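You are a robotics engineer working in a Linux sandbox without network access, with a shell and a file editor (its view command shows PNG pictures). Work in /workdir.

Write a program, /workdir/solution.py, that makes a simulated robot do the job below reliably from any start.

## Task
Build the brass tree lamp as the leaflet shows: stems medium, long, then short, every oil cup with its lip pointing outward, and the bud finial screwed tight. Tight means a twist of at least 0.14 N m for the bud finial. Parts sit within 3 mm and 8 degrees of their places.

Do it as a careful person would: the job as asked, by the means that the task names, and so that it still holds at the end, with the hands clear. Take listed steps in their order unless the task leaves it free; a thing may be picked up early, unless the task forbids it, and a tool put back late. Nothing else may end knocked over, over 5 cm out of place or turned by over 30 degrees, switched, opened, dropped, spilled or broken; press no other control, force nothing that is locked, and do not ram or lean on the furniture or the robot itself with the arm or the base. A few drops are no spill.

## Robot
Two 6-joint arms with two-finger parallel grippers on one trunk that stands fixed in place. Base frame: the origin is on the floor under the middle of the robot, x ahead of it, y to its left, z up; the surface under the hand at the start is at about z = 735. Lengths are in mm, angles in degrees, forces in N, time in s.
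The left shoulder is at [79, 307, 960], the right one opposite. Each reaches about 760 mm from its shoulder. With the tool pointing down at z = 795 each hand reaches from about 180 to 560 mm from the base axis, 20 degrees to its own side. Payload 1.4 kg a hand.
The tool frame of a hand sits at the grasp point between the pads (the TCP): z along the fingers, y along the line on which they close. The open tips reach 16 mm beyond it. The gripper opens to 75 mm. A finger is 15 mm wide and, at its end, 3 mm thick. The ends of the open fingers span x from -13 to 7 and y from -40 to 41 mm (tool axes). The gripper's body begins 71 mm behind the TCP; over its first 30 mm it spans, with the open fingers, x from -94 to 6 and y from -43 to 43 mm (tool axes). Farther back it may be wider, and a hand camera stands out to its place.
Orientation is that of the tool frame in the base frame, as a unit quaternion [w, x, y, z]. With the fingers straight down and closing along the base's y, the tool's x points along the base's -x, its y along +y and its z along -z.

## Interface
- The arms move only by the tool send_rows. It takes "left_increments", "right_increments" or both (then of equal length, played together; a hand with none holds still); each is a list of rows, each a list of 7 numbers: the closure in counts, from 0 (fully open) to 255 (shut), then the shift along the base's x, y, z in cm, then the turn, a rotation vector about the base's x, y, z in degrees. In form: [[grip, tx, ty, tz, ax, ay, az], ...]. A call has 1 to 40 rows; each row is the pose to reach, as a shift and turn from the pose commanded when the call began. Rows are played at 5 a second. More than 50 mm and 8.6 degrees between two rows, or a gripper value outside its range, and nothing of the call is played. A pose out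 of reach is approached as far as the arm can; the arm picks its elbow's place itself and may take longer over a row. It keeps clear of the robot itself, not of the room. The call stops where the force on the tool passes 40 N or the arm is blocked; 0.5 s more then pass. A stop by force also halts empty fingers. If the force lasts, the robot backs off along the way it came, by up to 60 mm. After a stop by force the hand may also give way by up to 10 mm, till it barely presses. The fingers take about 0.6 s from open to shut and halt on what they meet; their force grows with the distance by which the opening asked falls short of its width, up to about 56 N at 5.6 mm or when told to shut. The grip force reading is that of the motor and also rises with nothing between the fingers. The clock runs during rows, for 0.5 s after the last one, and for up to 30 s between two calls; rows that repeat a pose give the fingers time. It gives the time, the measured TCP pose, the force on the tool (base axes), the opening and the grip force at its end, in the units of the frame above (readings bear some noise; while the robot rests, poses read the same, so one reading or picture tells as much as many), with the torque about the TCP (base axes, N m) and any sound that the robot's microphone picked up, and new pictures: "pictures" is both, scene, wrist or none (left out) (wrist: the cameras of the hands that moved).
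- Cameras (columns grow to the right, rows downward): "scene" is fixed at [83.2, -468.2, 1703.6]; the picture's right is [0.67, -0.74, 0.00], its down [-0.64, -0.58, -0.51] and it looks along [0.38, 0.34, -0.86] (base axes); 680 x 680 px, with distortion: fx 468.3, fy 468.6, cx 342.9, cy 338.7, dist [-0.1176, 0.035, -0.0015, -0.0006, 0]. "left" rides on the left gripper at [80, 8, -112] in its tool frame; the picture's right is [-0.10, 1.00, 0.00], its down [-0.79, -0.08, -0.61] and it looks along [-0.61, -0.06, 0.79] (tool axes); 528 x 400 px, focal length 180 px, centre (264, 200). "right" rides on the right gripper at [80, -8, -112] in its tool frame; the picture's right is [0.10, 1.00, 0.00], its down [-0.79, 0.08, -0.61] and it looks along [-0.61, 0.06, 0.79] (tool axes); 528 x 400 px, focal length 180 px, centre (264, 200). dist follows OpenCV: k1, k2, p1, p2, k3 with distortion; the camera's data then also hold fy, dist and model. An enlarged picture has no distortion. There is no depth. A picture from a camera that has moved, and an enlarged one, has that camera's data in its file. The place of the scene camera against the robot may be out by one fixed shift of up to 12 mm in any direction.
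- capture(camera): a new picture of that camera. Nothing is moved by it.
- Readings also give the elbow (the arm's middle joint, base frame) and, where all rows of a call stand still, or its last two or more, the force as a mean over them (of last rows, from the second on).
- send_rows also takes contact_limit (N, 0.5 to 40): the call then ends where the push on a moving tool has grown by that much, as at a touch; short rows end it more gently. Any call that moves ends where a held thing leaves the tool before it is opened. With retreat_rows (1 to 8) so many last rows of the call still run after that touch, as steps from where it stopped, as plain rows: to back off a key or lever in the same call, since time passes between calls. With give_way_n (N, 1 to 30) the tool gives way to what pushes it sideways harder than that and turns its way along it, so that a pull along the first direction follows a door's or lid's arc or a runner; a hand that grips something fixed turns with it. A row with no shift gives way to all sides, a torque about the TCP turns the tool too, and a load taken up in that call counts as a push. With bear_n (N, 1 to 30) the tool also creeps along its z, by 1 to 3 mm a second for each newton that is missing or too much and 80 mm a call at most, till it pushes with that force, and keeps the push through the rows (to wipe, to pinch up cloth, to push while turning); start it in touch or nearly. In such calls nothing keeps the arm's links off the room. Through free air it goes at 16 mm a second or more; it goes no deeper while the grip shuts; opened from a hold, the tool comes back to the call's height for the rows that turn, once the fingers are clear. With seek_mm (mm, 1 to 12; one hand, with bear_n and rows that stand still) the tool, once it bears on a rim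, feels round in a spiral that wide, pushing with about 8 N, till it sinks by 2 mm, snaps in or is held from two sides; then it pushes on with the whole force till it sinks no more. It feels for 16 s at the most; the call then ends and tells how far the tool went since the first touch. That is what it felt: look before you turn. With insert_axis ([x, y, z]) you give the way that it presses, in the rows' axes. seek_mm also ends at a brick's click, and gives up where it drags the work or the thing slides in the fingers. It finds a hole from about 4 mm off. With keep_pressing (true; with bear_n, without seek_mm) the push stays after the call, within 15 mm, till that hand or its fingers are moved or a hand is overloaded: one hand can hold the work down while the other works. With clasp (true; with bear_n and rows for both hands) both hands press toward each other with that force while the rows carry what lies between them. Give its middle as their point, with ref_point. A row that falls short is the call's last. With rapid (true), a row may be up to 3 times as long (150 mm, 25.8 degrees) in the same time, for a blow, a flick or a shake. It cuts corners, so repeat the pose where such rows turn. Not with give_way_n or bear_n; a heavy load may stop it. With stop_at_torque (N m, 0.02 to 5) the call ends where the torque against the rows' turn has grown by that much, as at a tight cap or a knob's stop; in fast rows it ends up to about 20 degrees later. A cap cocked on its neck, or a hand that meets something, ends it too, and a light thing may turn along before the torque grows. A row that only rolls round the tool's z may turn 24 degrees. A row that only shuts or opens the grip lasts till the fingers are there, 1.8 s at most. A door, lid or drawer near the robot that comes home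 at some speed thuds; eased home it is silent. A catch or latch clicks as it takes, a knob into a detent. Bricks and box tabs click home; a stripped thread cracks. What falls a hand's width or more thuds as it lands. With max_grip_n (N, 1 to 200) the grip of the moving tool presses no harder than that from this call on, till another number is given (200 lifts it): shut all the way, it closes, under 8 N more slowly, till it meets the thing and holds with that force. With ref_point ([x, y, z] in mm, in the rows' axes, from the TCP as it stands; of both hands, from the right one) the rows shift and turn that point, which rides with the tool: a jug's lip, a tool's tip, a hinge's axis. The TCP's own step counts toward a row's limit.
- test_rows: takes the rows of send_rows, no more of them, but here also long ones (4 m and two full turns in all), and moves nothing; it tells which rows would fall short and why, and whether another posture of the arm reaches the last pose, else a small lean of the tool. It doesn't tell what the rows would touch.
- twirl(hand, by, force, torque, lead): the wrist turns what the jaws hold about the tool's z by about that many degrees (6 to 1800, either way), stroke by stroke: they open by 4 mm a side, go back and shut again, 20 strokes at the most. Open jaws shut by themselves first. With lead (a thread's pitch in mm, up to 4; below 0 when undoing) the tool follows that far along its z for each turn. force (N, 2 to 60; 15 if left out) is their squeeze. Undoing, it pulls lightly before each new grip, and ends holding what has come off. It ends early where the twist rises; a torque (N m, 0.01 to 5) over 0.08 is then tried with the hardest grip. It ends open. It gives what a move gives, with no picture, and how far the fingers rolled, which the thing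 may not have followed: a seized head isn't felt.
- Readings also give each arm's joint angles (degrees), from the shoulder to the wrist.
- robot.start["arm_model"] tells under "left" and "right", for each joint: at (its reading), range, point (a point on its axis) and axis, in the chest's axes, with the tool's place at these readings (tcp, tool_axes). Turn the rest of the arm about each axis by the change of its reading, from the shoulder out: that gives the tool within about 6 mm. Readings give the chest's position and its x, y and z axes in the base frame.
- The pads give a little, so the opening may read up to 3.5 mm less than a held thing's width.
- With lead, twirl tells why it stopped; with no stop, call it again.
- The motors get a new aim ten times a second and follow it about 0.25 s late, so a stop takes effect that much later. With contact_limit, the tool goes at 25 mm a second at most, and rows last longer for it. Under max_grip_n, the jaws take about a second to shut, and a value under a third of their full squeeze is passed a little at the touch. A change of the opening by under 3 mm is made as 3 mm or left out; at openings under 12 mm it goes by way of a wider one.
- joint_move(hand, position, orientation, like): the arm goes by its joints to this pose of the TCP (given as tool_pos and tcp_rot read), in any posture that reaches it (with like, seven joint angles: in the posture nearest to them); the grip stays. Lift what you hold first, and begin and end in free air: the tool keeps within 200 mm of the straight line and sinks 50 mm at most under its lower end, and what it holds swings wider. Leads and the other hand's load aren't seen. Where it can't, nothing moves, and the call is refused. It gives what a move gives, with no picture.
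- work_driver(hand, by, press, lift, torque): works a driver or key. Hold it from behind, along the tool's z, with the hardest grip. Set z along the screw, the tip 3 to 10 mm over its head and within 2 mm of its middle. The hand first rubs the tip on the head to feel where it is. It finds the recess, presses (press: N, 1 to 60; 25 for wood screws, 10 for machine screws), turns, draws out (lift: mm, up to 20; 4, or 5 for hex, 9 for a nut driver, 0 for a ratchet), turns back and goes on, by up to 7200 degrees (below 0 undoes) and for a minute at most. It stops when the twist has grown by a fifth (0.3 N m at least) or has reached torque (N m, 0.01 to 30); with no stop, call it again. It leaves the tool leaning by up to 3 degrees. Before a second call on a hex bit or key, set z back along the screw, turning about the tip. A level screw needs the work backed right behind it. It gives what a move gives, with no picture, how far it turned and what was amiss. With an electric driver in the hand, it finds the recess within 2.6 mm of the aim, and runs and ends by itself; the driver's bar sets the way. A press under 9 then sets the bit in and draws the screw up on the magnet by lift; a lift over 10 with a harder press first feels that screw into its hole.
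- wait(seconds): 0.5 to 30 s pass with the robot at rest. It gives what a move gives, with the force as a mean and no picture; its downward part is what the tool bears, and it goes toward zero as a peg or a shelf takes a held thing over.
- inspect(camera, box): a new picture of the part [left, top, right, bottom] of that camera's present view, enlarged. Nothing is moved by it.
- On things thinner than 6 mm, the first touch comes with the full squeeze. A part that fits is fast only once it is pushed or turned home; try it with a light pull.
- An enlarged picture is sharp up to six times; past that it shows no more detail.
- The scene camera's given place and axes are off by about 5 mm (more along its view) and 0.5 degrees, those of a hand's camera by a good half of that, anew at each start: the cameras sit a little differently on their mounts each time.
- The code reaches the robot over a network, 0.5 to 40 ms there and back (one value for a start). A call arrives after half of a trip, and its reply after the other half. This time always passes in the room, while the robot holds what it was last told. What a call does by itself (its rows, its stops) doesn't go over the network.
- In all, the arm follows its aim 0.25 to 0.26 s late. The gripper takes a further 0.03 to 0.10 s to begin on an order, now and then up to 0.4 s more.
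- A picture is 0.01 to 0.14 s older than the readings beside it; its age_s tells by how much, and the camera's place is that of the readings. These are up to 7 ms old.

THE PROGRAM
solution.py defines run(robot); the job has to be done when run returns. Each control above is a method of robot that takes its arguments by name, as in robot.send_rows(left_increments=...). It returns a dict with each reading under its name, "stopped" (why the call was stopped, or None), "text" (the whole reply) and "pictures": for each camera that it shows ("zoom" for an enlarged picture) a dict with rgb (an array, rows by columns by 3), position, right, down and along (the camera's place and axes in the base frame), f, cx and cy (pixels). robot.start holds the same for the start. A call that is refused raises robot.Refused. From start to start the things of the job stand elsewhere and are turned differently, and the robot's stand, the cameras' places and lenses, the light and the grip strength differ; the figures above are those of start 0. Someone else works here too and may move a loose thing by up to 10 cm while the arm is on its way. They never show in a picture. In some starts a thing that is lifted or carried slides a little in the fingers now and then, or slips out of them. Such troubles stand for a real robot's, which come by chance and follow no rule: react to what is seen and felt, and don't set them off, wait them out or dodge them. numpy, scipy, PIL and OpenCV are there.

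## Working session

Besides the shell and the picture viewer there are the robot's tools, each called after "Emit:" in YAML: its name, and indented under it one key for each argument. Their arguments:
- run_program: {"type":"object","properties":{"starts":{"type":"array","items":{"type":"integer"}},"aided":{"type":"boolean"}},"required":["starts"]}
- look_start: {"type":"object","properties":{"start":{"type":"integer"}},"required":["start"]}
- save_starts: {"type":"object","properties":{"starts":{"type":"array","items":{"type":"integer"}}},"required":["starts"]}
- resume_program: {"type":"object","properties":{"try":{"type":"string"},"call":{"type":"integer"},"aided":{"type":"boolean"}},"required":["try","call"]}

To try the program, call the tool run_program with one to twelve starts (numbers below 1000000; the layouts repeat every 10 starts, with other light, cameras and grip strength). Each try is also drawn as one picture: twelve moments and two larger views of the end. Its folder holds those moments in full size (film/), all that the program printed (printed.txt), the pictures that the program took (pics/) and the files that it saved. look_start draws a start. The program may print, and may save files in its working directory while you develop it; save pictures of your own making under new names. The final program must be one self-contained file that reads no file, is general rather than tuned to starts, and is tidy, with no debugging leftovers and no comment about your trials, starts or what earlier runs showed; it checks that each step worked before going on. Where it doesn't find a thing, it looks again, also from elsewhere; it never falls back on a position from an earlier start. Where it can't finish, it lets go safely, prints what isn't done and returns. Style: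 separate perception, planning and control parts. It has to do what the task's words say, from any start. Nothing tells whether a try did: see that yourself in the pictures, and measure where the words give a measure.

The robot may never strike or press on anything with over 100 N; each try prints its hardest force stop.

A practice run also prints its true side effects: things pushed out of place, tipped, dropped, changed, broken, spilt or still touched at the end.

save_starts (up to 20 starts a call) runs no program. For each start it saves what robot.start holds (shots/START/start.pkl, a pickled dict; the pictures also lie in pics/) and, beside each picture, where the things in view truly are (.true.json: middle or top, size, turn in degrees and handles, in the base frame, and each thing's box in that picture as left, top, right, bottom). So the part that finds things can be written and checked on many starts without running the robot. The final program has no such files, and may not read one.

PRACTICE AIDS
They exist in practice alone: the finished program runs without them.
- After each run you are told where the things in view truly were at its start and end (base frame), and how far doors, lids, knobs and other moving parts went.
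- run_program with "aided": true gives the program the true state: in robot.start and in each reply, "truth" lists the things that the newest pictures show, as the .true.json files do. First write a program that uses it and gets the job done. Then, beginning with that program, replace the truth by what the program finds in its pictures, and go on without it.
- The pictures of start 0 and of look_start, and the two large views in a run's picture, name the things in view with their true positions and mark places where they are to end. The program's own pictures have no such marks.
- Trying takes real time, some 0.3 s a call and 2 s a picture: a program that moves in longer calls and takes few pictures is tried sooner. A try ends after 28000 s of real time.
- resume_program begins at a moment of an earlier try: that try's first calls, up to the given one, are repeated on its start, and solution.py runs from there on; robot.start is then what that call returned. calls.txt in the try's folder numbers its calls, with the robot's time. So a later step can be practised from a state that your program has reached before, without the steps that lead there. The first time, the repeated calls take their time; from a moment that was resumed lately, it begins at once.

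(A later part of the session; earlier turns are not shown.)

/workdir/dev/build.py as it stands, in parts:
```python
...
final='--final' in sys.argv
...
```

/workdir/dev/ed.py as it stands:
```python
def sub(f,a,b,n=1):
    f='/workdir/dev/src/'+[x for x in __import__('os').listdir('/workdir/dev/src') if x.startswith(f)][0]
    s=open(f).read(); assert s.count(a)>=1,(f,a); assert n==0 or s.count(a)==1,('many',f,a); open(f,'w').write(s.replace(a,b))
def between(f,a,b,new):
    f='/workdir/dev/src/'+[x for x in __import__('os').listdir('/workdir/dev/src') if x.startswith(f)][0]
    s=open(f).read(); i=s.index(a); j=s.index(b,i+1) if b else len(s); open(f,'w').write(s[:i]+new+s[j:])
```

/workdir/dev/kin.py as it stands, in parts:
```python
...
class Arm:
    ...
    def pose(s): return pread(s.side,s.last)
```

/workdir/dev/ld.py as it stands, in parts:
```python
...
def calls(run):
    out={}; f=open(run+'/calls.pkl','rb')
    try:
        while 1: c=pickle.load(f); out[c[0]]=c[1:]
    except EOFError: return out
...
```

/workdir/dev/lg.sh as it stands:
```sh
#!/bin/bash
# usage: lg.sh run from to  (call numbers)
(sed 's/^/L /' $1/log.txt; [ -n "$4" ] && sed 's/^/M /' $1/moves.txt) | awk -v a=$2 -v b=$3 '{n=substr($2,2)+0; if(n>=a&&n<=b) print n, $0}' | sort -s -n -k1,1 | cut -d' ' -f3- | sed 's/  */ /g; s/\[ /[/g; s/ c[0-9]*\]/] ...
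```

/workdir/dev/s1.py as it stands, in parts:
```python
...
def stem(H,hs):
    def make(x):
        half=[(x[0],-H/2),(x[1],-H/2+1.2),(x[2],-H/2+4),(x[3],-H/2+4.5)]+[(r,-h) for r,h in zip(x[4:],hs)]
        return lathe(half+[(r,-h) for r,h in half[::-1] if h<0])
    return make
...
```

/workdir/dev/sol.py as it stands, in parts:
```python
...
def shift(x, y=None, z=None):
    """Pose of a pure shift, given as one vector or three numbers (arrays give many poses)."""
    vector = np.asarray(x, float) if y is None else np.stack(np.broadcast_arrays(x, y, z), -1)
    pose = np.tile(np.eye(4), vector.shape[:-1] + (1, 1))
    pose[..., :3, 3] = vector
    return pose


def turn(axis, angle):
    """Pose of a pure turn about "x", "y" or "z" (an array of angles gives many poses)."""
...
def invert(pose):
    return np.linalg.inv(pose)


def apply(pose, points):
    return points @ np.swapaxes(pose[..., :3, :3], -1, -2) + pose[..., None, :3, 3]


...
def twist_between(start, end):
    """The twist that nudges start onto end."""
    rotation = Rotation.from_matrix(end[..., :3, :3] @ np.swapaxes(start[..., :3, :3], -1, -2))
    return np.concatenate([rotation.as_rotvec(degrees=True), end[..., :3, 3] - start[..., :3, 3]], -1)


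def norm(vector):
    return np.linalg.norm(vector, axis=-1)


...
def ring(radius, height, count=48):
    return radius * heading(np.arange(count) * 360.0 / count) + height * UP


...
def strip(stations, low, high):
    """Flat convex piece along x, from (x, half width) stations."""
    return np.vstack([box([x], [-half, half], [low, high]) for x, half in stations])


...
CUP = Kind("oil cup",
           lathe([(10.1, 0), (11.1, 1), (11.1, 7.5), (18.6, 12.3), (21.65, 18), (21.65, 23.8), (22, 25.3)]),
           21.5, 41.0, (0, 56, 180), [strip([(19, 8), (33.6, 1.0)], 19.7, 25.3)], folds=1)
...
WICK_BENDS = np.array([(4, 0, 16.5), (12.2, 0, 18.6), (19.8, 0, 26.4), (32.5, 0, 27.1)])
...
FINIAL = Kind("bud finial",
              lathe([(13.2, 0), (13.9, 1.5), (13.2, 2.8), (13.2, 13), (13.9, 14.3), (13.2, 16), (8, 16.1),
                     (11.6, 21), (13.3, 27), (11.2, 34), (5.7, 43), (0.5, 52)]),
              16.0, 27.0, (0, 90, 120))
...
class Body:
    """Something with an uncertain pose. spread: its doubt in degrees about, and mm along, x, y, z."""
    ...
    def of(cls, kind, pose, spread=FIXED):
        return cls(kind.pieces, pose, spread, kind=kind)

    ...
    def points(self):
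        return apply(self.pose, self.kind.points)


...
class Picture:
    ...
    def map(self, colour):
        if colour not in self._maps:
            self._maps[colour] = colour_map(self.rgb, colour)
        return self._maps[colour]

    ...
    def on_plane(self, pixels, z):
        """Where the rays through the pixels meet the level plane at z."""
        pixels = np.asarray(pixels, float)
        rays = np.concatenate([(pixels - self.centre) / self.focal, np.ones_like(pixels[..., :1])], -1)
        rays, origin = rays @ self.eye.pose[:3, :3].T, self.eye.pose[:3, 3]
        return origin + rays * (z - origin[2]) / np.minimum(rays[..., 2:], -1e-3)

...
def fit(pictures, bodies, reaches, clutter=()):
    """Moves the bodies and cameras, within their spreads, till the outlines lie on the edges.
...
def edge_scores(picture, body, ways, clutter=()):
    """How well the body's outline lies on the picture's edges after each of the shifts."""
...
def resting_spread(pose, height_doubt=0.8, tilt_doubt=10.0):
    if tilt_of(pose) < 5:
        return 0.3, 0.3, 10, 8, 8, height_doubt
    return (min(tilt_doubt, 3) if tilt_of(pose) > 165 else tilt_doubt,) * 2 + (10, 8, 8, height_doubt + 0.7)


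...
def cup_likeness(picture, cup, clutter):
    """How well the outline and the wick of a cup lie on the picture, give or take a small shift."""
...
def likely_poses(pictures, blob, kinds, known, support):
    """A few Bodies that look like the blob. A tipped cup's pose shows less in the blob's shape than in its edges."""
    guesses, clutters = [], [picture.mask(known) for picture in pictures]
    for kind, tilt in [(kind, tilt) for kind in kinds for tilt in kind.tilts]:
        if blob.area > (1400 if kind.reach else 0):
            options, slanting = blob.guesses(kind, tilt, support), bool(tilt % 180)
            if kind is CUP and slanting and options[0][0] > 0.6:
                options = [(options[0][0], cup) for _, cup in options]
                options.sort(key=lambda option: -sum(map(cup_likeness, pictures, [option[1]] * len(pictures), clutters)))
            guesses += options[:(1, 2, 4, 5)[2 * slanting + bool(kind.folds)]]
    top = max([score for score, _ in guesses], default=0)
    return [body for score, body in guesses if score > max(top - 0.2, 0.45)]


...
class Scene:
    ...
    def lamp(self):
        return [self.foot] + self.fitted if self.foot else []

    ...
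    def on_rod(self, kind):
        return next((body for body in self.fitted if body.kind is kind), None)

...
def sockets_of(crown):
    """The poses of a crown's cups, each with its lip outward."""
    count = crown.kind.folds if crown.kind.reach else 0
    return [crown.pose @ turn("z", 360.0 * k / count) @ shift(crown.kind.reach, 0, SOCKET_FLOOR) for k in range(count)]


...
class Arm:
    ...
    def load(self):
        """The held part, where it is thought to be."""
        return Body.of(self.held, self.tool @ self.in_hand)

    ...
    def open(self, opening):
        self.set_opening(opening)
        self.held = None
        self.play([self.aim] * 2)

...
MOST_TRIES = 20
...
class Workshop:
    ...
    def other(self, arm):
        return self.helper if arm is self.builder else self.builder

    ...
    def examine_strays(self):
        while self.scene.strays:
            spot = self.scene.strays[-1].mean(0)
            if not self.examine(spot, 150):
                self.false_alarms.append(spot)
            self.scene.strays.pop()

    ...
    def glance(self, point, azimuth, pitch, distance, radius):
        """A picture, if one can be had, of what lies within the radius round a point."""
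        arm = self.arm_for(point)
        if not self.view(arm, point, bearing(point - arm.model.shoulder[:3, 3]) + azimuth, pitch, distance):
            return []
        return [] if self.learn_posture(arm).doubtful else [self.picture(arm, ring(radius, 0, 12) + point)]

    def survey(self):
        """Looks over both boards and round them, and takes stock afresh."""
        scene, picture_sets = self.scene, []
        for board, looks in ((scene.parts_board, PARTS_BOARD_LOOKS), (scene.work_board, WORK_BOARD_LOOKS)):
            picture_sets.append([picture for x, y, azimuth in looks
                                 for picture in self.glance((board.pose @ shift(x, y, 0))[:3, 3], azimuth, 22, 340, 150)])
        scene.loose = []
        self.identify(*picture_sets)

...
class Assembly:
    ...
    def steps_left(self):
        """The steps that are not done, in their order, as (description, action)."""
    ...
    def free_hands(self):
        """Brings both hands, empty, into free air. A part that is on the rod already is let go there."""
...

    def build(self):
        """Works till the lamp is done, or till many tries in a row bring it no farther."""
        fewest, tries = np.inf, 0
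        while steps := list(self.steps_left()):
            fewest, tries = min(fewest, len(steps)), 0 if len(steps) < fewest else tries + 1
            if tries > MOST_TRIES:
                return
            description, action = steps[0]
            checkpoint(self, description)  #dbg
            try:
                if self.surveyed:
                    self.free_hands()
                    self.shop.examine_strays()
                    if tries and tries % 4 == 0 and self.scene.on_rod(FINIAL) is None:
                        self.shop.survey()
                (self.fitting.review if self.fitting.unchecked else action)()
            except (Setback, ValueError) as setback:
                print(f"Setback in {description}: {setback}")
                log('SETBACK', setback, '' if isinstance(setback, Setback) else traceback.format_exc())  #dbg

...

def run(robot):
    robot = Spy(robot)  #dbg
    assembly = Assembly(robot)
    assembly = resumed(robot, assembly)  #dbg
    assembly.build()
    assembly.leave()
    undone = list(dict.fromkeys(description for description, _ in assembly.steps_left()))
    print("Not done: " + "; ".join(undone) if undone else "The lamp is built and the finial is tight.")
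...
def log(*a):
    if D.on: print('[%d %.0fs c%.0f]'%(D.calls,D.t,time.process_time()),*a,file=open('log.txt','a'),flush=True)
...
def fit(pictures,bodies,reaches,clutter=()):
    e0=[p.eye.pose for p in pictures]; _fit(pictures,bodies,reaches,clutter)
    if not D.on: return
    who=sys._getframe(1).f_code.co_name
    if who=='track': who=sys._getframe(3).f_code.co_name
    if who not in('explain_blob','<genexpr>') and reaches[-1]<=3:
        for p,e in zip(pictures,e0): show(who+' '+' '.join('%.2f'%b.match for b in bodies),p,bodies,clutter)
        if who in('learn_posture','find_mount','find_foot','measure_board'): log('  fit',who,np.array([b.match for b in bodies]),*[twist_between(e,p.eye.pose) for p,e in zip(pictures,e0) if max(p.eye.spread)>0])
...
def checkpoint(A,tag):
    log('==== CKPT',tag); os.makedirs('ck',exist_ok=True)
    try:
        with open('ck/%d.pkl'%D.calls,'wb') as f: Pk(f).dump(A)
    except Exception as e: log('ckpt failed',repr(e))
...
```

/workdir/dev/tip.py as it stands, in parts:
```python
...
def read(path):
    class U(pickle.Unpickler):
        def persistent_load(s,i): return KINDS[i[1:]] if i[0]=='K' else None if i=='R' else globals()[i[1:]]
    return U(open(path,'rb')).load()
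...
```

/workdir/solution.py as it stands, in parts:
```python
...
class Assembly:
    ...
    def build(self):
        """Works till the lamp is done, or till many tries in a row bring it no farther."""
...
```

```bash
cd /workdir; dev/lg.sh runs/022_start64 84 113 m | grep -v "fit learn\|STRAY" | cut -c1-190; cat dev/tw2.py | cut -c1-200
```

```text
[84 129s] r 5 lag [0.3 -0.03 0.08 -0.37 0.14 -1.24] F [1. -1.8 -2.4] M [0.01 -0.04 0.05] w 53.6 q [-50. 6. 146. -27. 13. 9.] 
[86 129s] look medium stem 0.89 [-0.02 0.17 0. 1.42 0.07 -0.01]
[87 131s] r 5 lag [-0.09 0.08 0.16 0.15 -0.75 0.07] F [-0.2 0.5 -0.6] M [0.02 -0.01 -0.01] w 53.6 q [-50. 22. 149. -45. 14. 9.] 
[88 131s] look medium stem 0.74 [-0.02 0.05 0. -1.61 1.77 1.12]
[89 132s] r 2 lag [0.07 0.06 0.17 -0.8 -0.78 -1.23] F [1.5 -0.1 -1.8] M [0.02 0.04 0.] w 53.6 q [-50. 21. 149. -45. 13. 9.] 
[90 134s] r 6 lag [-0. 0.04 -0.01 -1.39 -0.55 0.01] F [-0.7 1.2 1.7] M [0.03 0. -0.03] w 53.6 q [-50. 31. 149. -54. 13. 9.] {'contact_limit': 14} 
[91 136s] gripped medium stem width 37.6 of 37.2 [0.16 0.18 0.2 -1.17 -0.23 -0.68]
[91 136s] r 3 lag [0.15 0.19 0.2 -1.19 -0.25 -0.69] F [0. 0.9 1.] M [0.01 0.02 -0.01] w 37.6 q [-50. 31. 149. -54. 13. 8.] 
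[92 138s] r 7 lag [1.59 1.28 0.25 -4.71 5.78 -6.83] F [1.7 -1.4 -5.3] M [-0.04 -0.05 -0.01] w 37.6 q [-50. 6. 147. -25. 13. 9.] 
[93 138s] in hand medium stem 0.86 [0.17 -0.59 -0.23 0.04 -0.18 -0.58] width 37.6
[94 142s] r 16 lag [-0.12 1.85 -0.08 -6.52 -0.83 -7.28] F [-1.5 0. -1.6] M [0.02 0.02 0.02] w 37.6 q [9. -7. 112. 22. 11. 8.] 
[95 142s] in hand medium stem 0.86 [0.02 0.5 -0.02 -0.01 0.09 0.25] width 37.6
[96 143s] r 3 lag [-0.3 2.51 0.09 -6.28 -0.94 -7.16] F [0.4 -1.3 -2.4] M [-0.01 0.05 -0.04] w 37.6 q [9. -6. 115. 18. 11. 8.] 
[97 147s] l 18 lag [0.1 0.09 0.24 1.56 -0.47 0.31] F [4.4 -3.6 2.] M [0.04 0.04 0.04] w 74.9 q [-43. 25. 64. 44. 18. 91.] 
[99 147s] sight 0.92 0.90 [-0.32 0.01 0.18 1.4 0.09 -1.85]
[99 147s] line up [-0.16 -0.31 0. 3.42 0.76 -7.84] base [-0.05 0.27 -0.02 0.17 0.23 -1.68]
[100 149s] r 4 lag [-0.17 2.05 0.34 -6.57 -0.11 -7.14] F [0.7 -0.8 -0.9] M [0.01 0.05 0.06] w 37.6 q [9. -6. 117. 14. 11. 8.] 
[102 149s] sight 0.89 0.86 [-0.4 -0.34 -0.39 -0.18 -0.06 0.08]
[102 149s] line up [0.01 0.76 -0. -0.14 0.13 1.48] base [-0.01 0.27 -0.22 0.05 1.68 -0.44]
[103 150s] r 2 lag [-0.36 2.12 -0.02 -5.71 -0.29 -7.45] F [-4.1 0.6 -5.3] M [-0.01 -0.02 -0.05] w 37.6 q [10. -5. 116. 15. 12. 8.] 
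[104 152s] inserted 23.2 of 22.5
[104 152s] entered F [0.5 0.6 -1.9] M [-0.02 0.03 -0.02] lag [-0.35 2.37 -0.02 -6.4 -0.56 -7.14]
[104 152s] r 8 lag [-0.35 2.37 -0.02 -6.4 -0.56 -7.14] F [0.5 0.6 -1.9] M [-0.02 0.03 -0.02] w 37.6 q [10. -4. 120. 10. 12. 8.] 
[106 156s] r 18 lag [-0.44 1.2 -0.18 -2.89 -0.34 -2.55] F [-4. -0.7 1.5] M [-0.08 -0.49 0.] w 37.6 q [10. 17. 140. -32. 12. 8.] 
[107 158s] r 6 lag [-0.44 1.2 -0.18 -3.6 -0.28 -3.51] F [-1.6 -0.1 0.6] M [-0.02 -0.06 -0.02] w 37.6 q [10. 21. 141. -37. 12. 8.] 
[108 159s] seated F [1.1 0.2 -0.7] M [0.02 -0.06 0.] lag [-0.05 0. 0.1 -0.3 0.6 -0.4]
[108 159s] r 3 lag [-0.05 0. 0.1 -0.3 0.6 -0.4] F [1.1 0.2 -0.7] M [0.02 -0.06 0.] w 37.6 q [10. 21. 141. -37. 12. 8.] 
[110 160s] r 2 lag [-0.05 0. 0.1 -0.3 0.6 -0.5] F [0.2 0.4 -0.6] M [0.01 0.02 -0.02] w 53.6 q [10. 21. 141. -37. 12. 8.] 
[111 162s] r 5 lag [-0.08 -0.03 0.15 1.23 -0.24 -0.24] F [2.2 0.7 -1.8] M [0.05 -0.03 0.02] w 53.6 q [13. 7. 153. -35. 15. 10.] 
[113 162s] CHECK medium stem 0.90 0.80 [-0.35 0.52 -1.58 -0.9 0.17 -1.01] base [-0.04 0.37 0.01 5.79 1.94 0.67]
[113 162s] ==== CKPT fitting the four-armed crown
import sys; sys.path.insert(0,'dev')
from tw import *
import cv2
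ims=[]
for run in sys.argv[1:]:
    C=load(run); L=open(f'runs/{run}/log.txt').read().split('\n')
    stop=[int(l[1:].split()[0]) for l in L if 'stroke' in l and 'STOP' in l and 'STOPPED' not in l][0]
    def yaw(n,nm):
        return next((t['yaw'] for t in C[n][2]['truth'] if t['name']==nm),np.nan)
    y0=yaw(stop,'bud finial')-yaw(stop,'lamp foot'); P=[]
    for l in L:
        if ' twist ' in l:
            n=int(l[1:].split()[0]); v=[float(x) for x in re.findall(r'-?\d+\.?\d*',l.split('twist')[1])]
            P.append(((y0-yaw(n,'bud finial')+yaw(n,'lamp foot')+20)%360-20,v[8],v[2]*.14,(v[9]-25)/5))
    P=np.array(P); im=np.full((380,520,3),255,np.uint8); f=lambda x,y:(int(20+x*8),int(360-y*500))
    for y in np.arange(0,.71,.1): cv2.line(im,f(0,y),f(62,y),(220,)*3); cv2.putText(im,'%.1f'%y,(0,f(0,y)[1]),0,.35,0)
    for x in range(0,61,10): cv2.line(im,f(x,0),f(x,.7),(220,)*3); cv2.putText(im,'%d'%x,(f(x,0)[0],375),0,.35,0)
    for k,c in((1,(255,0,0)),(2,(0,0,255)),(3,(0,160,0))):
        q=np.array([f(*p) for p in P[:,[0,k]] if np.isfinite(p).all()]); cv2.polylines(im,[q],False,c); [cv2.circle(im,tuple(p.tolist()),2,c,-1) for p in q]
    cv2.putText(im,run,(30,20),0,.5,0); ims.append(im)
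ims+=[ims[0]*0]*(-len(ims)%3)
cv2.imwrite('view/a.png',np.vstack([np.hstack(ims[i:i+3]) for i in range(0,len(ims),3)]))
```

```bash
cd /workdir; cat > dev/fd.py <<'E'
"""fd.py runs: steps of the foot of 2 mm or more, with what went on"""
import pickle,sys,numpy as np,re
for run in sys.argv[1:]:
    f=open(f'/workdir/runs/{run}/calls.pkl','rb'); first=last=None; out=[]
    ck=[(int(l[1:].split()[0]),l.split('CKPT')[1].strip()) for l in open(f'/workdir/runs/{run}/log.txt') if 'CKPT' in l]
    while True:
        try: n,nm,kw,r=pickle.load(f)
        except EOFError: break
        for t in r.get('truth',[]):
            if t['name']=='lamp foot':
                c=np.r_[t['centre'][:2],t['yaw']]
                if first is None: first=last=c
                if np.abs(c-last).max()>=2.5: out.append('%d %s %s'%(n,[d for k,d in ck if k<n][-1][8:22],(c-last).astype(int))); last=c
    print(run[-2:],(c-first).astype(int),' | '.join(out)[:200])
E
python3 dev/fd.py $(ls runs | grep "^01[789]\|^02[02]")
```

```text
21 [0 0 0] 
22 [0 0 0] 
25 [0 0 0] 
29 [0 0 0] 
30 [ 4 -2 -2] 831  [ 3 -1 -1]
31 [-1  0  0] 
33 [4 0 0] 1155  [3 0 0]
34 [4 0 0] 112 the medium ste [5 0 0]
36 [ 0 -2 -9] 129 the medium ste [ 5  1 -1] | 849  [-1 -2 -3] | 875  [-3 -1 -4]
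38 [-4 -2 -4] 884  [-3 -2 -3]
42 [ 0 -1  0] 
43 [2 1 0] 
45 [0 0 0] 
47 [ 0 -1  0] 
48 [ 0 -1  0] 
49 [ 0 -1  0] 
50 [-4 -2 -4] 902  [-4 -2 -3]
51 [0 0 0] 
53 [-9 14 -3] 66 the medium ste [-9 13 -3]
55 [ 0 -1  0] 
56 [1 0 0] 753 the bud finial [3 0 0]
59 [ 1  1 -1] 
53 [ 0 -1  0] 
59 [0 0 0] 
62 [-1  0 -1] 
64 [ 6  0 -2] 106 the medium ste [ 7  1 -1]
66 [-1  0 -1] 
67 [1 0 0] 
```

```bash
cd /workdir; python3 dev/tw2.py 022_start53 022_start59 022_start62 022_start64 022_start66 022_start67
```

```text
(no output)
```

View /workdir/view/a.png

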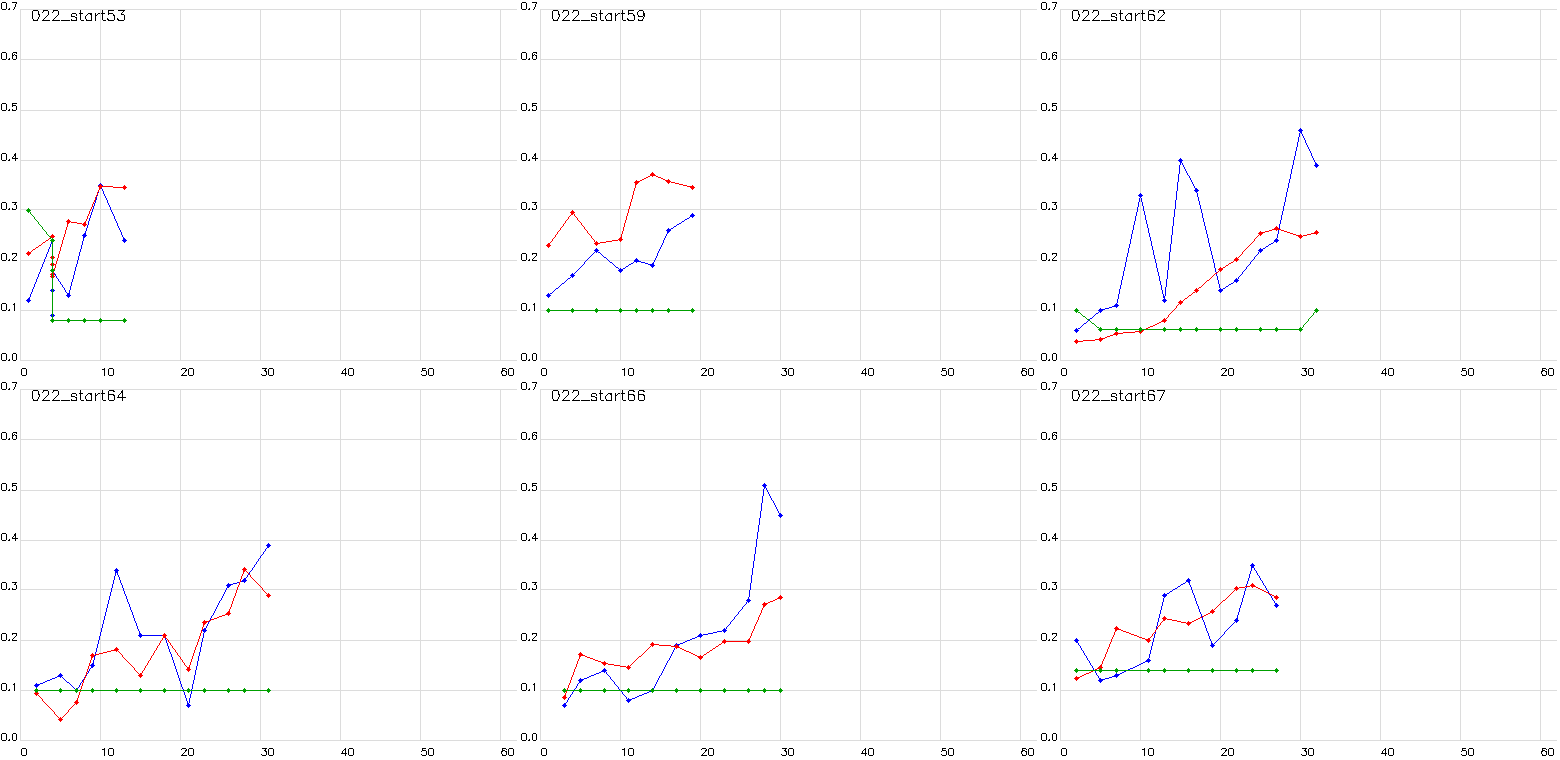

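```bash
cd /workdir; cat dev/src/a_geometry.py; sed -n 1,107p dev/src/b_models.py; cat dev/build.py
```

```text
"""Builds the brass tree lamp.

The arm nearer to the lamp foot (the builder) fits every part. The other arm (the helper)
brings the parts that the builder cannot reach and lends its camera as a side view.
Lengths are in mm, angles in degrees; a pose is a 4 x 4 matrix in the base frame.
"""
import copy
import functools
import heapq
import itertools

import cv2
import numpy as np
from scipy.optimize import least_squares, linear_sum_assignment
from scipy.spatial import ConvexHull
from scipy.spatial.distance import cdist
from scipy.spatial.transform import Rotation

cv2.setNumThreads(1)

# ======================================================================================
# Geometry
# ======================================================================================

UP = np.array([0.0, 0.0, 1.0])


def shift(x, y=None, z=None):
    """Pose of a pure shift, given as one vector or three numbers (arrays give many poses)."""
    vector = np.asarray(x, float) if y is None else np.stack(np.broadcast_arrays(x, y, z), -1)
    pose = np.tile(np.eye(4), vector.shape[:-1] + (1, 1))
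    pose[..., :3, 3] = vector
    return pose


def turn(axis, angle):
    """Pose of a pure turn about "x", "y" or "z" (an array of angles gives many poses)."""
    i, j = {"x": (1, 2), "y": (2, 0), "z": (0, 1)}[axis]
    angle = np.radians(angle)
    pose = np.tile(np.eye(4), np.shape(angle) + (1, 1))
    pose[..., i, i] = pose[..., j, j] = np.cos(angle)
    pose[..., j, i] = np.sin(angle)
    pose[..., i, j] = -np.sin(angle)
    return pose


def turn_about(point, angle):
    """Pose of a turn about the upright line through the point."""
    return shift(point) @ turn("z", angle) @ shift(-point)


def pivot_of(start, end, near):
    """The point, at the height of near, about whose upright line a pose has turned from start to end."""
    motion = end @ invert(start)
    way = apply(motion, near[None])[0] - near
    return near + np.r_[np.linalg.solve(np.eye(2) - motion[:2, :2], way[:2]), 0]


def make_pose(rotation, position):
    pose = shift(position)
    pose[:3, :3] = rotation
    return pose


def invert(pose):
    return np.linalg.inv(pose)


def apply(pose, points):
    return points @ np.swapaxes(pose[..., :3, :3], -1, -2) + pose[..., None, :3, 3]


def nudge(pose, twist):
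    """The pose turned about its own origin by twist[:3] and shifted by twist[3:]."""
    rotation = Rotation.from_rotvec(twist[:3], degrees=True).as_matrix()
    return make_pose(rotation @ pose[:3, :3], pose[:3, 3] + twist[3:])


def twist_between(start, end):
    """The twist that nudges start onto end."""
    rotation = Rotation.from_matrix(end[..., :3, :3] @ np.swapaxes(start[..., :3, :3], -1, -2))
    return np.concatenate([rotation.as_rotvec(degrees=True), end[..., :3, 3] - start[..., :3, 3]], -1)


def norm(vector):
    return np.linalg.norm(vector, axis=-1)


def wrap(angle, period=360.0):
    return (angle + period / 2) % period - period / 2


def bearing(vector):
    return np.degrees(np.arctan2(vector[..., 1], vector[..., 0]))


def heading(angle):
    return turn("z", angle)[..., :3, 0]


def angle_between(a, b):
    return np.degrees(np.arctan2(norm(np.cross(a, b)), np.sum(a * b, -1)))


def tilt_of(pose):
    return angle_between(pose[..., :3, 2], UP)


def aligned(pose, axis):
    """The pose turned the shortest way till its z lies along the axis."""
    normal = np.cross(pose[:3, 2], axis)
    angle = angle_between(pose[:3, 2], axis)
    return nudge(pose, np.r_[normal / max(norm(normal), 1e-9) * angle, 0, 0, 0])


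def tool_attitude(azimuth, pitch):
    """Fingers leaning by pitch from straight down toward the azimuth, closing level."""
    return turn("z", azimuth) @ turn("y", 180.0 - np.asarray(pitch))


def ring(radius, height, count=48):
    return radius * heading(np.arange(count) * 360.0 / count) + height * UP


def box(xs, ys, zs):
    return np.array(list(itertools.product(xs, ys, zs)), float)


def lathe(profile, count=48):
    """Convex pieces of the solid that a (radius, height) profile sweeps round z."""
    runs = [list(profile[:2])]
    for radius, height in profile[2:]:
        (r0, h0), (r1, h1) = runs[-1][-2:]
        if (r1 - r0) * (height - h1) < (h1 - h0) * (radius - r1):
            runs.append([(r1, h1)])
        runs[-1].append((radius, height))
    return [np.vstack([ring(r, h, count) for r, h in run]) for run in runs]


def strip(stations, low, high):
    """Flat convex piece along x, from (x, half width) stations."""
    return np.vstack([box([x], [-half, half], [low, high]) for x, half in stations])


def thinned(points, spacing):
    return points[np.unique(np.round(points / spacing), axis=0, return_index=True)[1]]


def clustered(points, cell=24.0, size=40):
    """The points in compact groups of equal size, as one array."""
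    labels = np.unique(np.floor(points / cell), axis=0, return_inverse=True)[1].ravel()
    groups = [points[labels == label] for label in np.unique(labels)]
    return np.array([np.resize(group[i:i + size], (size, 3))
                     for group in groups for i in range(0, len(group), size)]).reshape(-1, size, 3)


class Convex:
    """A convex solid, for distances, lines of sight and points spread over its surface."""

    def __init__(self, corners):
        self.corners = corners
        self.hull = ConvexHull(corners)
        self.planes = thinned(self.hull.equations, np.array([0.01, 0.01, 0.01, 0.1]))

    def distance(self, points):
        """A lower bound of the distance from outside; negative inside."""
        heights = self.planes[:, :3] @ points.reshape(-1, 3).T + self.planes[:, 3:]
        return heights.max(0).reshape(points.shape[:-1])

    def hides(self, origin, points, margin=0.0):
        """Which of the points have the solid between them and the origin."""
        rate = (points - origin) @ self.planes[:, :3].T
        room = margin - self.planes[:, 3] - self.planes[:, :3] @ origin
        reach = room / np.where(np.abs(rate) < 1e-9, 1e-9, rate)
        enters = np.where(rate < 0, reach, 0).max(1)
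        leaves = np.where(rate >= 0, reach, 1).min(1)
        return enters < np.minimum(leaves, 1)

    def surface(self, spacing):
        points = []
        for a, b, c in self.corners[self.hull.simplices]:
            count = int(max(norm(a - b), norm(b - c), norm(c - a)) / spacing) + 2
            u, v = np.triu_indices(count)
            points.append(a + np.outer(count - 1 - v, b - a) / (count - 1) + np.outer(u, c - a) / (count - 1))
        return thinned(np.vstack([self.corners] + points), spacing)


class Shell:
    """The convex solids of one rigid thing, with a few points on their surfaces."""

    def __init__(self, pieces):
        self.solids = [Convex(piece) for piece in pieces]
        self.points = thinned(np.vstack([solid.surface(35.0) for solid in self.solids]), 1.0)
        self.middle = (self.points.max(0) + self.points.min(0)) / 2
        self.radius = norm(self.points - self.middle).max()


# ======================================================================================
# Models of the kit and of the robot
# ======================================================================================

TABLE_Z = 735.0
BOARD_Z = 747.0
WORK_BOARD = (228.0, 388.0)
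PARTS_BOARD = (228.0, 346.5)
TABLE_END = 405.0
PEGS = [(85, 160), (85, -30), (85, -95), (85, -160)]
COLLAR_HEIGHT = 40.0
ROD_HEIGHT = 233.0
SOCKET_FLOOR = 5.0
THREAD_PITCH = 1.2
THREAD_LEAD_IN = 5.3
SOCKET_RIM = 11.0


class Kind:
    """One kind of part. Its frame has the origin in the middle of its underside, z up.

    core: the round convex pieces that the fingers may touch; extras: those they may not.
    folds: its symmetry about z (0 for round). tilts: the ways in which it comes to rest.
    """

    def __init__(self, name, core, grip_height, grip_width, tilts, extras=(), folds=0,
                 reversible=False, reach=0.0):
        self.name, self.core, self.pieces, self.tilts = name, core, core + list(extras), tilts
        self.grip_height, self.grip_width = grip_height, grip_width
        self.folds, self.reversible, self.reach = folds, reversible, reach
        self.corners = np.vstack(self.pieces)
        self.height = self.corners[:, 2].max()
        self.middle = np.array([0.0, 0.0, self.height / 2])
        self.radius = norm(self.corners - self.middle).max()
        self.flip = shift(self.middle) @ turn("y", 180.0) @ shift(-self.middle)
        self.points = self._surface(self.pieces)
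        self.clusters = clustered(self.points)
        self.shell = Shell([piece[::6] if len(piece) >= 96 else piece for piece in self.pieces])
        self.extra_clusters = clustered(self._surface(extras)) if extras else self.clusters[:0]

    def equals(self, pose):
        """The poses in which the part looks the same as in this one."""
        poses = pose @ turn("z", np.arange(0, 360, 360 / self.folds if self.folds else 5.0))
        return np.concatenate([poses, poses @ self.flip]) if self.reversible else poses

    @staticmethod
    def _surface(pieces):
        coarse = [Convex(piece[::3] if len(piece) >= 96 else piece) for piece in pieces]
        return thinned(np.vstack([solid.surface(5.0) for solid in coarse]), 5.0)


def stem_kind(name, height, half_profile):
    half = [(13.4, 0), (14.3, 1.2), (12.9, 4), (11.6, 4.5)] + half_profile
    profile = half + [(r, height - h) for r, h in half[-2::-1]]
    return Kind(name, lathe(profile), height / 2, 2 * half[-1][0], (0, 90), reversible=True)


def crown_kind(name, arms, reach):
    hub = lathe([(13.5, 0), (13.5, 21.3), (14.6, 22.4), (13.5, 24)])
    socket = lathe([(15.5, 0), (15.5, SOCKET_RIM)])[0] + [reach, 0, 0]
    arm = strip([(12, 3.8), (reach / 2, 6.1), (reach - 13, 3.2)], 0.8, 5.6)
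    extras = [apply(turn("z", k * 360.0 / arms), piece) for k in range(arms) for piece in (arm, socket)]
    return Kind(name, hub, 19.0, 27.0, (0,), extras, folds=arms, reach=reach)


MEDIUM = stem_kind("medium stem", 44, [(12.8, 9), (15.4, 13), (17.5, 17), (18.4, 19.8), (18.6, 22)])
LONG = stem_kind("long stem", 60, [(12.6, 12), (13.9, 18), (15.2, 24), (15.7, 30)])
SHORT = stem_kind("short stem", 28, [(12.6, 7.5), (14.5, 10), (15.9, 12), (16.3, 14)])
LOWER_CROWN = crown_kind("four-armed crown", 4, 80.0)
UPPER_CROWN = crown_kind("three-armed crown", 3, 56.0)
CUP = Kind("oil cup",
           lathe([(10.1, 0), (11.1, 1), (11.1, 7.5), (18.6, 12.3), (21.65, 18), (21.65, 23.8), (22, 25.3)]),
           21.5, 41.0, (0, 56, 180), [strip([(19, 8), (33.6, 1.0)], 19.7, 25.3)], folds=1)
TILT_ON_LIP = 43.0
CUP_TOP = [ring(21.7, 25.3), strip([(19, 8), (33.6, 1.0)], 25.3, 25.3)]
CUP_MOUTH, CUP_FLOOR = [ring(19.55, 25.3)], [ring(19.55, 21.3)]
WICK_BENDS = np.array([(4, 0, 16.5), (12.2, 0, 18.6), (19.8, 0, 26.4), (32.5, 0, 27.1)])
WICK_LINE = np.vstack([np.linspace(a, b, 7)[1:] for a, b in zip(WICK_BENDS, WICK_BENDS[1:])])
WICK = [np.vstack([apply(turn("y", 90.0), ring(1.65, 0, 8)) + end for end in ends]) for ends in zip(WICK_BENDS, WICK_BENDS[1:])]
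FINIAL = Kind("bud finial",
              lathe([(13.2, 0), (13.9, 1.5), (13.2, 2.8), (13.2, 13), (13.9, 14.3), (13.2, 16), (8, 16.1),
                     (11.6, 21), (13.3, 27), (11.2, 34), (5.7, 43), (0.5, 52)]),
              16.0, 27.0, (0, 90, 120))
FOOT = Kind("lamp foot",
            lathe([(73, 0), (73, 4.4), (65, 9.4), (58, 15), (48, 18.5), (36, 22), (26, 27.5), (18, 34.5),
                   (20.5, 36.5), (20.5, COLLAR_HEIGHT), (3.8, COLLAR_HEIGHT + 0.01),
                   (3.8, ROD_HEIGHT - 1), (2.9, ROD_HEIGHT)], 96),
            0.0, 0.0, (0,))
STACK = [MEDIUM, LOWER_CROWN, LONG, UPPER_CROWN, SHORT, FINIAL]
KIT = [CUP] * 7 + STACK
TIGHTENING_DRAG = 1.5  # the finial takes the crowns along by about this angle
CROWN_YAW = {LOWER_CROWN: 45.0 + TIGHTENING_DRAG, UPPER_CROWN: TIGHTENING_DRAG}

MAX_OPENING = 75.0
UPPER_ARM, FOREARM, WRIST_LINK, FOREARM_BEND = 264.0, 252.24, 74.0, 13.76
WRIST_TO_TCP = np.array([44.0, 0.0, 166.3])
JOINT_LOW = np.array([-140.0, -88.0, 31.0, -88.0, -88.0, -118.0])
JOINT_HIGH = np.array([140.0, 118.0, 172.0, 88.0, 88.0, 118.0])


FINGER_SECTIONS = [box((-4, 6.3), (0, 2.6), [15.2]), box((-13.4, 6.2), (0, 4.6), [6]),
                   box((-27, 6.4), (0.7, 6.7), [-9.2]), box((-56.4, 6.4), (3.6, 17), [-35]),
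                   box((-80, 6.4), (3.6, 25), [-52]), box((-94, 6.4), (3.6, 25), [-64])]
FINGER_PIECES = [np.vstack(FINGER_SECTIONS[first:last]) for first, last in ((0, 3), (2, 4), (3, 6))]
HAND_PIECES = [box((-94, 8), (-44, 44), (-95, -64)),
               np.vstack([ring(32, z, 8) + [-44, 0, 0] for z in (-90, -200)]),
               box((-92, -70), (-22, 22), (-112, -90))]
import glob,sys,os,re
final='--final' in sys.argv
out=''
for f in sorted(glob.glob('/workdir/dev/src/*.py')):
    if final and 'debug' in f: continue
    for l in open(f):
        if final and l.rstrip().endswith('#dbg'): continue
        out+=l
out=out.rstrip()+'\n'
open('/workdir/dev/sol.py','w').write(out)
extra=[a for a in sys.argv[1:] if a.endswith('.py')]
for e in extra: out+='\n'+open(e).read()
open('/workdir/solution.py','w').write(out)
```

```bash
cd /workdir; cat > dev/lint.py <<'E'
import re,ast,collections,subprocess
subprocess.run('python3 /workdir/dev/build.py --final',shell=True)
s=open('/workdir/solution.py').read(); open('/tmp/final.py','w').write(s)
subprocess.run('python3 /workdir/dev/build.py',shell=True)
t=ast.parse(s); words=collections.Counter(re.findall(r'[A-Za-z_]\w*',s))
names=set()
for n in ast.walk(t):
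    if isinstance(n,(ast.FunctionDef,ast.ClassDef)): names.add(n.name)
    if isinstance(n,ast.Name) and isinstance(n.ctx,ast.Store): names.add(n.id)
    if isinstance(n,ast.Attribute) and isinstance(n.ctx,ast.Store): names.add(n.attr)
    if isinstance(n,ast.alias): names.add(n.asname or n.name)
print('used once:',[n for n in names if words[n]==1])
for f in ast.walk(t):
    if isinstance(f,ast.FunctionDef):
        st={n.id for n in ast.walk(f) if isinstance(n,ast.Name) and isinstance(n.ctx,ast.Store)}|{a.arg for a in f.args.args}
        ld={n.id for n in ast.walk(f) if isinstance(n,ast.Name) and isinstance(n.ctx,ast.Load)}
        if st-ld-{'_','self'}: print('unused in',f.name,st-ld-{'_','self'})
L=s.split('\n'); print(len(L),'lines;',sum(len(l)>120 for l in L),'over 120')
for i,l in enumerate(L):
    if len(l)>120: print(i+1,len(l),l.strip()[:150])
E
python3 dev/lint.py
```

```text
used once: []
2531 lines; 23 over 120
276 128 WICK = [np.vstack([apply(turn("y", 90.0), ring(1.65, 0, 8)) + end for end in ends]) for ends in zip(WICK_BENDS, WICK_BENDS[1:])]
388 121 """Degrees left to the nearest joint limit; negative where out of reach. A stretched arm bends its wrist less."""
538 128 return np.vstack([points[ahead > 0], points[i] + (points[j] - points[i]) * (ahead[i] / (ahead[i] - ahead[j]))[:, None]])
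620 122 """Measured edge offsets of a body, with their rates of change under twists of body and camera, and with its girth."""
626 126 rate = np.c_[picture.focal * normals, -((pixels - picture.centre) * normals).sum(1)] / depths @ picture.eye.pose[:3, :3].T
661 128 drift = np.concatenate([twist_between(prior, item.pose) for prior, item in zip(priors, items)] + [np.zeros(len(pairs))])
712 123 scores = edge_scores(picture, part, (slides[:, None] + ways).reshape(-1, 3), [base, *clutter]).reshape(len(depths), -1)
869 132 body = Body.of(kind, shift(picture.on_plane(self.centre, floor + height) - middle) @ attitude, resting_spread(attitude))
871 124 inside, whole, around = (cv2.matchTemplate(image, template.astype(np.float32), cv2.TM_CCORR) for image, template
941 121 options.sort(key=lambda option: -sum(map(cup_likeness, pictures, [option[1]] * len(pictures), clutters)))
1134 122 return [next((cup for cup in self.fitted if cup.kind is CUP and norm(cup.pose[:3, 3] - socket[:3, 3]) < 20), None)
1359 121 alike = (norm(tools[..., :3, :3] - failed[:3, :3]).sum(-1) < 0.9) & (norm((tools - failed)[..., :3, 3]) < 30)
1464 123 aside = [posture + [swing, 0, 0, 0, 0, 0] for posture in (end, backed[0], backed[3], backed[4]) for swing in (-14, 14)]
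1569 121 """The torque against a clockwise turn: the mean of what the motors and the soft wrist tell, as each is rough."""
1594 126 """With an empty hand in free air and no joint at its end, a lag means that the robot aims elsewhere than reckoned."""
1729 122 """Takes the arm to a posture, by the first of the attempts (room, scatter) that finds a way; tells if one did."""
1817 121 fit([picture], marks, (10, 8, 6, 4, 3, 2, 2) if board else (4, 3, 2, 2), scene.fitted + scene.loose + self.loads)
1827 121 """The foot is loose: moves the lamp toward where the foot is seen, and looks round for it if it is not there."""
1844 124 if steep and blob.area > 600 and blob.scale > 0.55 and all(norm((blob.spot - spot)[:2]) > 35 for spot in noted):
1932 122 for picture in self.glance((board.pose @ shift(x, y, 0))[:3, 3], azimuth, 22, 340, 150)])
2069 123 """Gets rid of the held part at any free spot: upright, or as it lay before, or else as little tilted as may be."""
2129 124 seen.pieces = seen.pieces + [apply(invert(base.pose) @ stem.pose, piece) for stem in stems for piece in stem.pieces]
2518 126 for action in (self.free_hands, self.free_hands, *(functools.partial(self.shop.park, arm) for arm in self.shop.arms)):
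```

```bash
cd /workdir/dev; cat > e61.py <<'E'
from ed import *
sub('b_','''WICK = [np.vstack([apply(turn("y", 90.0), ring(1.65, 0, 8)) + end for end in ends]) for ends in zip(WICK_BENDS, WICK_BENDS[1:])]''',
'''WICK_SECTION = apply(turn("y", 90.0), ring(1.65, 0, 8))
WICK = [np.vstack([WICK_SECTION + a, WICK_SECTION + b]) for a, b in zip(WICK_BENDS, WICK_BENDS[1:])]''')
sub('b_','''"""Degrees left to the nearest joint limit; negative where out of reach. A stretched arm bends its wrist less."""''',
'''"""Degrees left to the nearest joint limit, negative out of reach. A stretched arm bends its wrist less."""''')
sub('b_','''JOINT_HIGH = np.array([140.0, 118.0, 172.0, 88.0, 88.0, 118.0])

''','''JOINT_HIGH = np.array([140.0, 118.0, 172.0, 88.0, 88.0, 118.0])
''')
sub('c_','''        return np.vstack([points[ahead > 0], points[i] + (points[j] - points[i]) * (ahead[i] / (ahead[i] - ahead[j]))[:, None]])''',
'''        crossings = points[i] + (points[j] - points[i]) * (ahead[i] / (ahead[i] - ahead[j]))[:, None]
        return np.vstack([points[ahead > 0], crossings])''')
sub('c_','''"""Measured edge offsets of a body, with their rates of change under twists of body and camera, and with its girth."""''',
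'''"""Measured edge offsets of a body, and how they change with twists of body and camera, and with its girth."""''')
sub('c_','''    rate = np.c_[picture.focal * normals, -((pixels - picture.centre) * normals).sum(1)] / depths @ picture.eye.pose[:3, :3].T
''','''    rate = np.c_[picture.focal * normals, -((pixels - picture.centre) * normals).sum(1)] / depths
    rate = rate @ picture.eye.pose[:3, :3].T
''')
sub('c_','''        drift = np.concatenate([twist_between(prior, item.pose) for prior, item in zip(priors, items)] + [np.zeros(len(pairs))])
''','''        drift = np.concatenate([twist_between(prior, item.pose) for prior, item in zip(priors, items)])
        drift = np.r_[drift, np.zeros(len(pairs))]
''')
sub('c_','''    scores = edge_scores(picture, part, (slides[:, None] + ways).reshape(-1, 3), [base, *clutter]).reshape(len(depths), -1)
    scores = (scores * (1 - (depths[:, None] / 20) ** 2) + edge_scores(picture, base, ways, [part, *clutter])) * favour
''','''    scores = edge_scores(picture, part, (slides[:, None] + ways).reshape(-1, 3), [base, *clutter])
    scores = scores.reshape(len(depths), -1) * (1 - (depths[:, None] / 20) ** 2)
    scores = (scores + edge_scores(picture, base, ways, [part, *clutter])) * favour
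''')
sub('c_','''            body = Body.of(kind, shift(picture.on_plane(self.centre, floor + height) - middle) @ attitude, resting_spread(attitude))
            mask = canvas.mask([body])
            inside, whole, around = (cv2.matchTemplate(image, template.astype(np.float32), cv2.TM_CCORR) for image, template
                                     in ((brass, mask), (seen, mask), (brass, cv2.dilate(mask, rim) - mask)))
''','''            pose = shift(picture.on_plane(self.centre, floor + height) - middle) @ attitude
            body = Body.of(kind, pose, resting_spread(attitude))
            mask = canvas.mask([body]).astype(np.float32)
            inside, whole, around = (cv2.matchTemplate(image, template, cv2.TM_CCORR) for image, template
                                     in ((brass, mask), (seen, mask), (brass, cv2.dilate(mask, rim) - mask)))
''')
sub('c_','''                options = [(options[0][0], cup) for _, cup in options]
                options.sort(key=lambda option: -sum(map(cup_likeness, pictures, [option[1]] * len(pictures), clutters)))
''','''                cups = sorted((cup for _, cup in options), key=likeness, reverse=True)
                options = [(options[0][0], cup) for cup in cups]
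''')
sub('c_','''    guesses, clutters = [], [picture.mask(known) for picture in pictures]
''','''    guesses, clutters = [], [picture.mask(known) for picture in pictures]

    def likeness(cup):
        return sum(cup_likeness(picture, cup, clutter) for picture, clutter in zip(pictures, clutters))

''')
sub('d_','''        return [next((cup for cup in self.fitted if cup.kind is CUP and norm(cup.pose[:3, 3] - socket[:3, 3]) < 20), None)
                for socket in sockets_of(crown)]
''','''        cups = [body for body in self.fitted if body.kind is CUP]
        return [next((cup for cup in cups if norm((cup.pose - socket)[:3, 3]) < 20), None)
                for socket in sockets_of(crown)]
''')
sub('d_','''            alike = (norm(tools[..., :3, :3] - failed[:3, :3]).sum(-1) < 0.9) & (norm((tools - failed)[..., :3, 3]) < 30)
            picks[arm] += 8 * alike
''','''            difference = tools - failed
            picks[arm] += 8 * ((norm(difference[..., :3, :3]).sum(-1) < 0.9) & (norm(difference[..., :3, 3]) < 30))
''')
sub('d_','''    aside = [posture + [swing, 0, 0, 0, 0, 0] for posture in (end, backed[0], backed[3], backed[4]) for swing in (-14, 14)]''',
'''    aside = [posture + [swing, 0, 0, 0, 0, 0] for posture in (end, backed[0], *backed[3:]) for swing in (-14, 14)]''')
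sub('e_','''"""The torque against a clockwise turn: the mean of what the motors and the soft wrist tell, as each is rough."""''',
'''"""The torque against a clockwise turn: the mean of the rough measures that motors and soft wrist give."""''')
sub('e_','''"""With an empty hand in free air and no joint at its end, a lag means that the robot aims elsewhere than reckoned."""''',
'''"""In free air, empty and with no joint at its end, a lag means that the arm aims elsewhere than reckoned."""''')
sub('f_','''"""Takes the arm to a posture, by the first of the attempts (room, scatter) that finds a way; tells if one did."""''',
'''"""Takes the arm to a posture, if one of the attempts (room, scatter) finds a way; tells whether one did."""''')
sub('f_','''        fit([picture], marks, (10, 8, 6, 4, 3, 2, 2) if board else (4, 3, 2, 2), scene.fitted + scene.loose + self.loads)
''','''        reaches = (10, 8, 6, 4, 3, 2, 2) if board else (4, 3, 2, 2)
        fit([picture], marks, reaches, scene.fitted + scene.loose + self.loads)
''')
sub('f_','''"""The foot is loose: moves the lamp toward where the foot is seen, and looks round for it if it is not there."""''',
'''"""The foot is loose: moves the lamp toward where the foot is seen, and seeks it if it is not in its place."""''')
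sub('f_','''            if steep and blob.area > 600 and blob.scale > 0.55 and all(norm((blob.spot - spot)[:2]) > 35 for spot in noted):''',
'''            new = all(norm((blob.spot - spot)[:2]) > 35 for spot in noted)
            if steep and new and blob.area > 600 and blob.scale > 0.55:''')
sub('f_','''            picture_sets.append([picture for x, y, azimuth in looks
                                 for picture in self.glance((board.pose @ shift(x, y, 0))[:3, 3], azimuth, 22, 340, 150)])
''','''            picture_sets.append([])
            for x, y, azimuth in looks:
                picture_sets[-1] += self.glance((board.pose @ shift(x, y, 0))[:3, 3], azimuth, 22, 340, 150)
''')
sub('g_','''"""Gets rid of the held part at any free spot: upright, or as it lay before, or else as little tilted as may be."""''',
'''"""Gets rid of the held part at any free spot: upright, or as it lay before, or else as level as may be."""''')
sub('g_','''        seen.pieces = seen.pieces + [apply(invert(base.pose) @ stem.pose, piece) for stem in stems for piece in stem.pieces]
''','''        for stem in stems:
            seen.pieces = seen.pieces + [apply(invert(base.pose) @ stem.pose, piece) for piece in stem.pieces]
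''')
between('g_','    def build(self):','def run(robot)','''    def take_step(self, action, tries):
        """Clears up after any setback, with a fresh survey now and then, and goes on with the action."""
        if self.surveyed:
            self.free_hands()
            self.shop.examine_strays()
            if tries and tries % 4 == 0 and self.scene.on_rod(FINIAL) is None:
                self.shop.survey()
        (self.fitting.review if self.fitting.unchecked else action)()

    def build(self):
        """Works till the lamp is done, or till many tries in a row bring it no farther."""
        fewest, tries = np.inf, 0
        while steps := list(self.steps_left()):
            fewest, tries = min(fewest, len(steps)), 0 if len(steps) < fewest else tries + 1
            if tries > MOST_TRIES:
                return
            description, action = steps[0]
            checkpoint(self, description)  #dbg
            attempt(description, self.take_step, action, tries)

    def leave(self):
        """Lets go of whatever is held and takes both hands away from the lamp."""
        if not attempt("letting go", self.free_hands):
            attempt("letting go", self.free_hands)
        for arm in self.shop.arms:
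            attempt("taking the hands away", self.shop.park, arm)


def attempt(description, action, *arguments):
    """Tells whether the action worked out. A computation that fails on an odd picture is a setback like any other."""
    try:
        action(*arguments)
    except Exception as setback:
        print(f"Setback in {description}: {setback}")
        log('SETBACK', setback, '' if isinstance(setback, Setback) else 'CRASH ' + traceback.format_exc())  #dbg
        return False
    return True


''')
E
python3 e61.py; cd ..; python3 dev/lint.py; (timeout 560 python3 dev/mock.py 7 1 0.1 0.05 0.05 > /tmp/m6.txt 2>&1 &); timeout 560 python3 dev/mock.py 9 2 0.1 0.05 0.05 > /tmp/m3.txt 2>&1; sleep 20; grep -v MOCK /tmp/m3.txt | cut -c1-200; echo; grep -v MOCK /tmp/m6.txt | cut -c1-200; grep -c CRASH /tmp/mock*/log.txt
```

```text
used once: []
2555 lines; 0 over 120
The lamp is built and the finial is tight.
mock time 945.50000000006 cpu 124.414482205

The lamp is built and the finial is tight.
mock time 1021.6000000000728 cpu 137.01009558
/tmp/mock0/log.txt:0
/tmp/mock2/log.txt:0
/tmp/mock3/log.txt:0
/tmp/mock5/log.txt:0
/tmp/mock6/log.txt:0
/tmp/mock7/log.txt:0
/tmp/mock9/log.txt:0
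```

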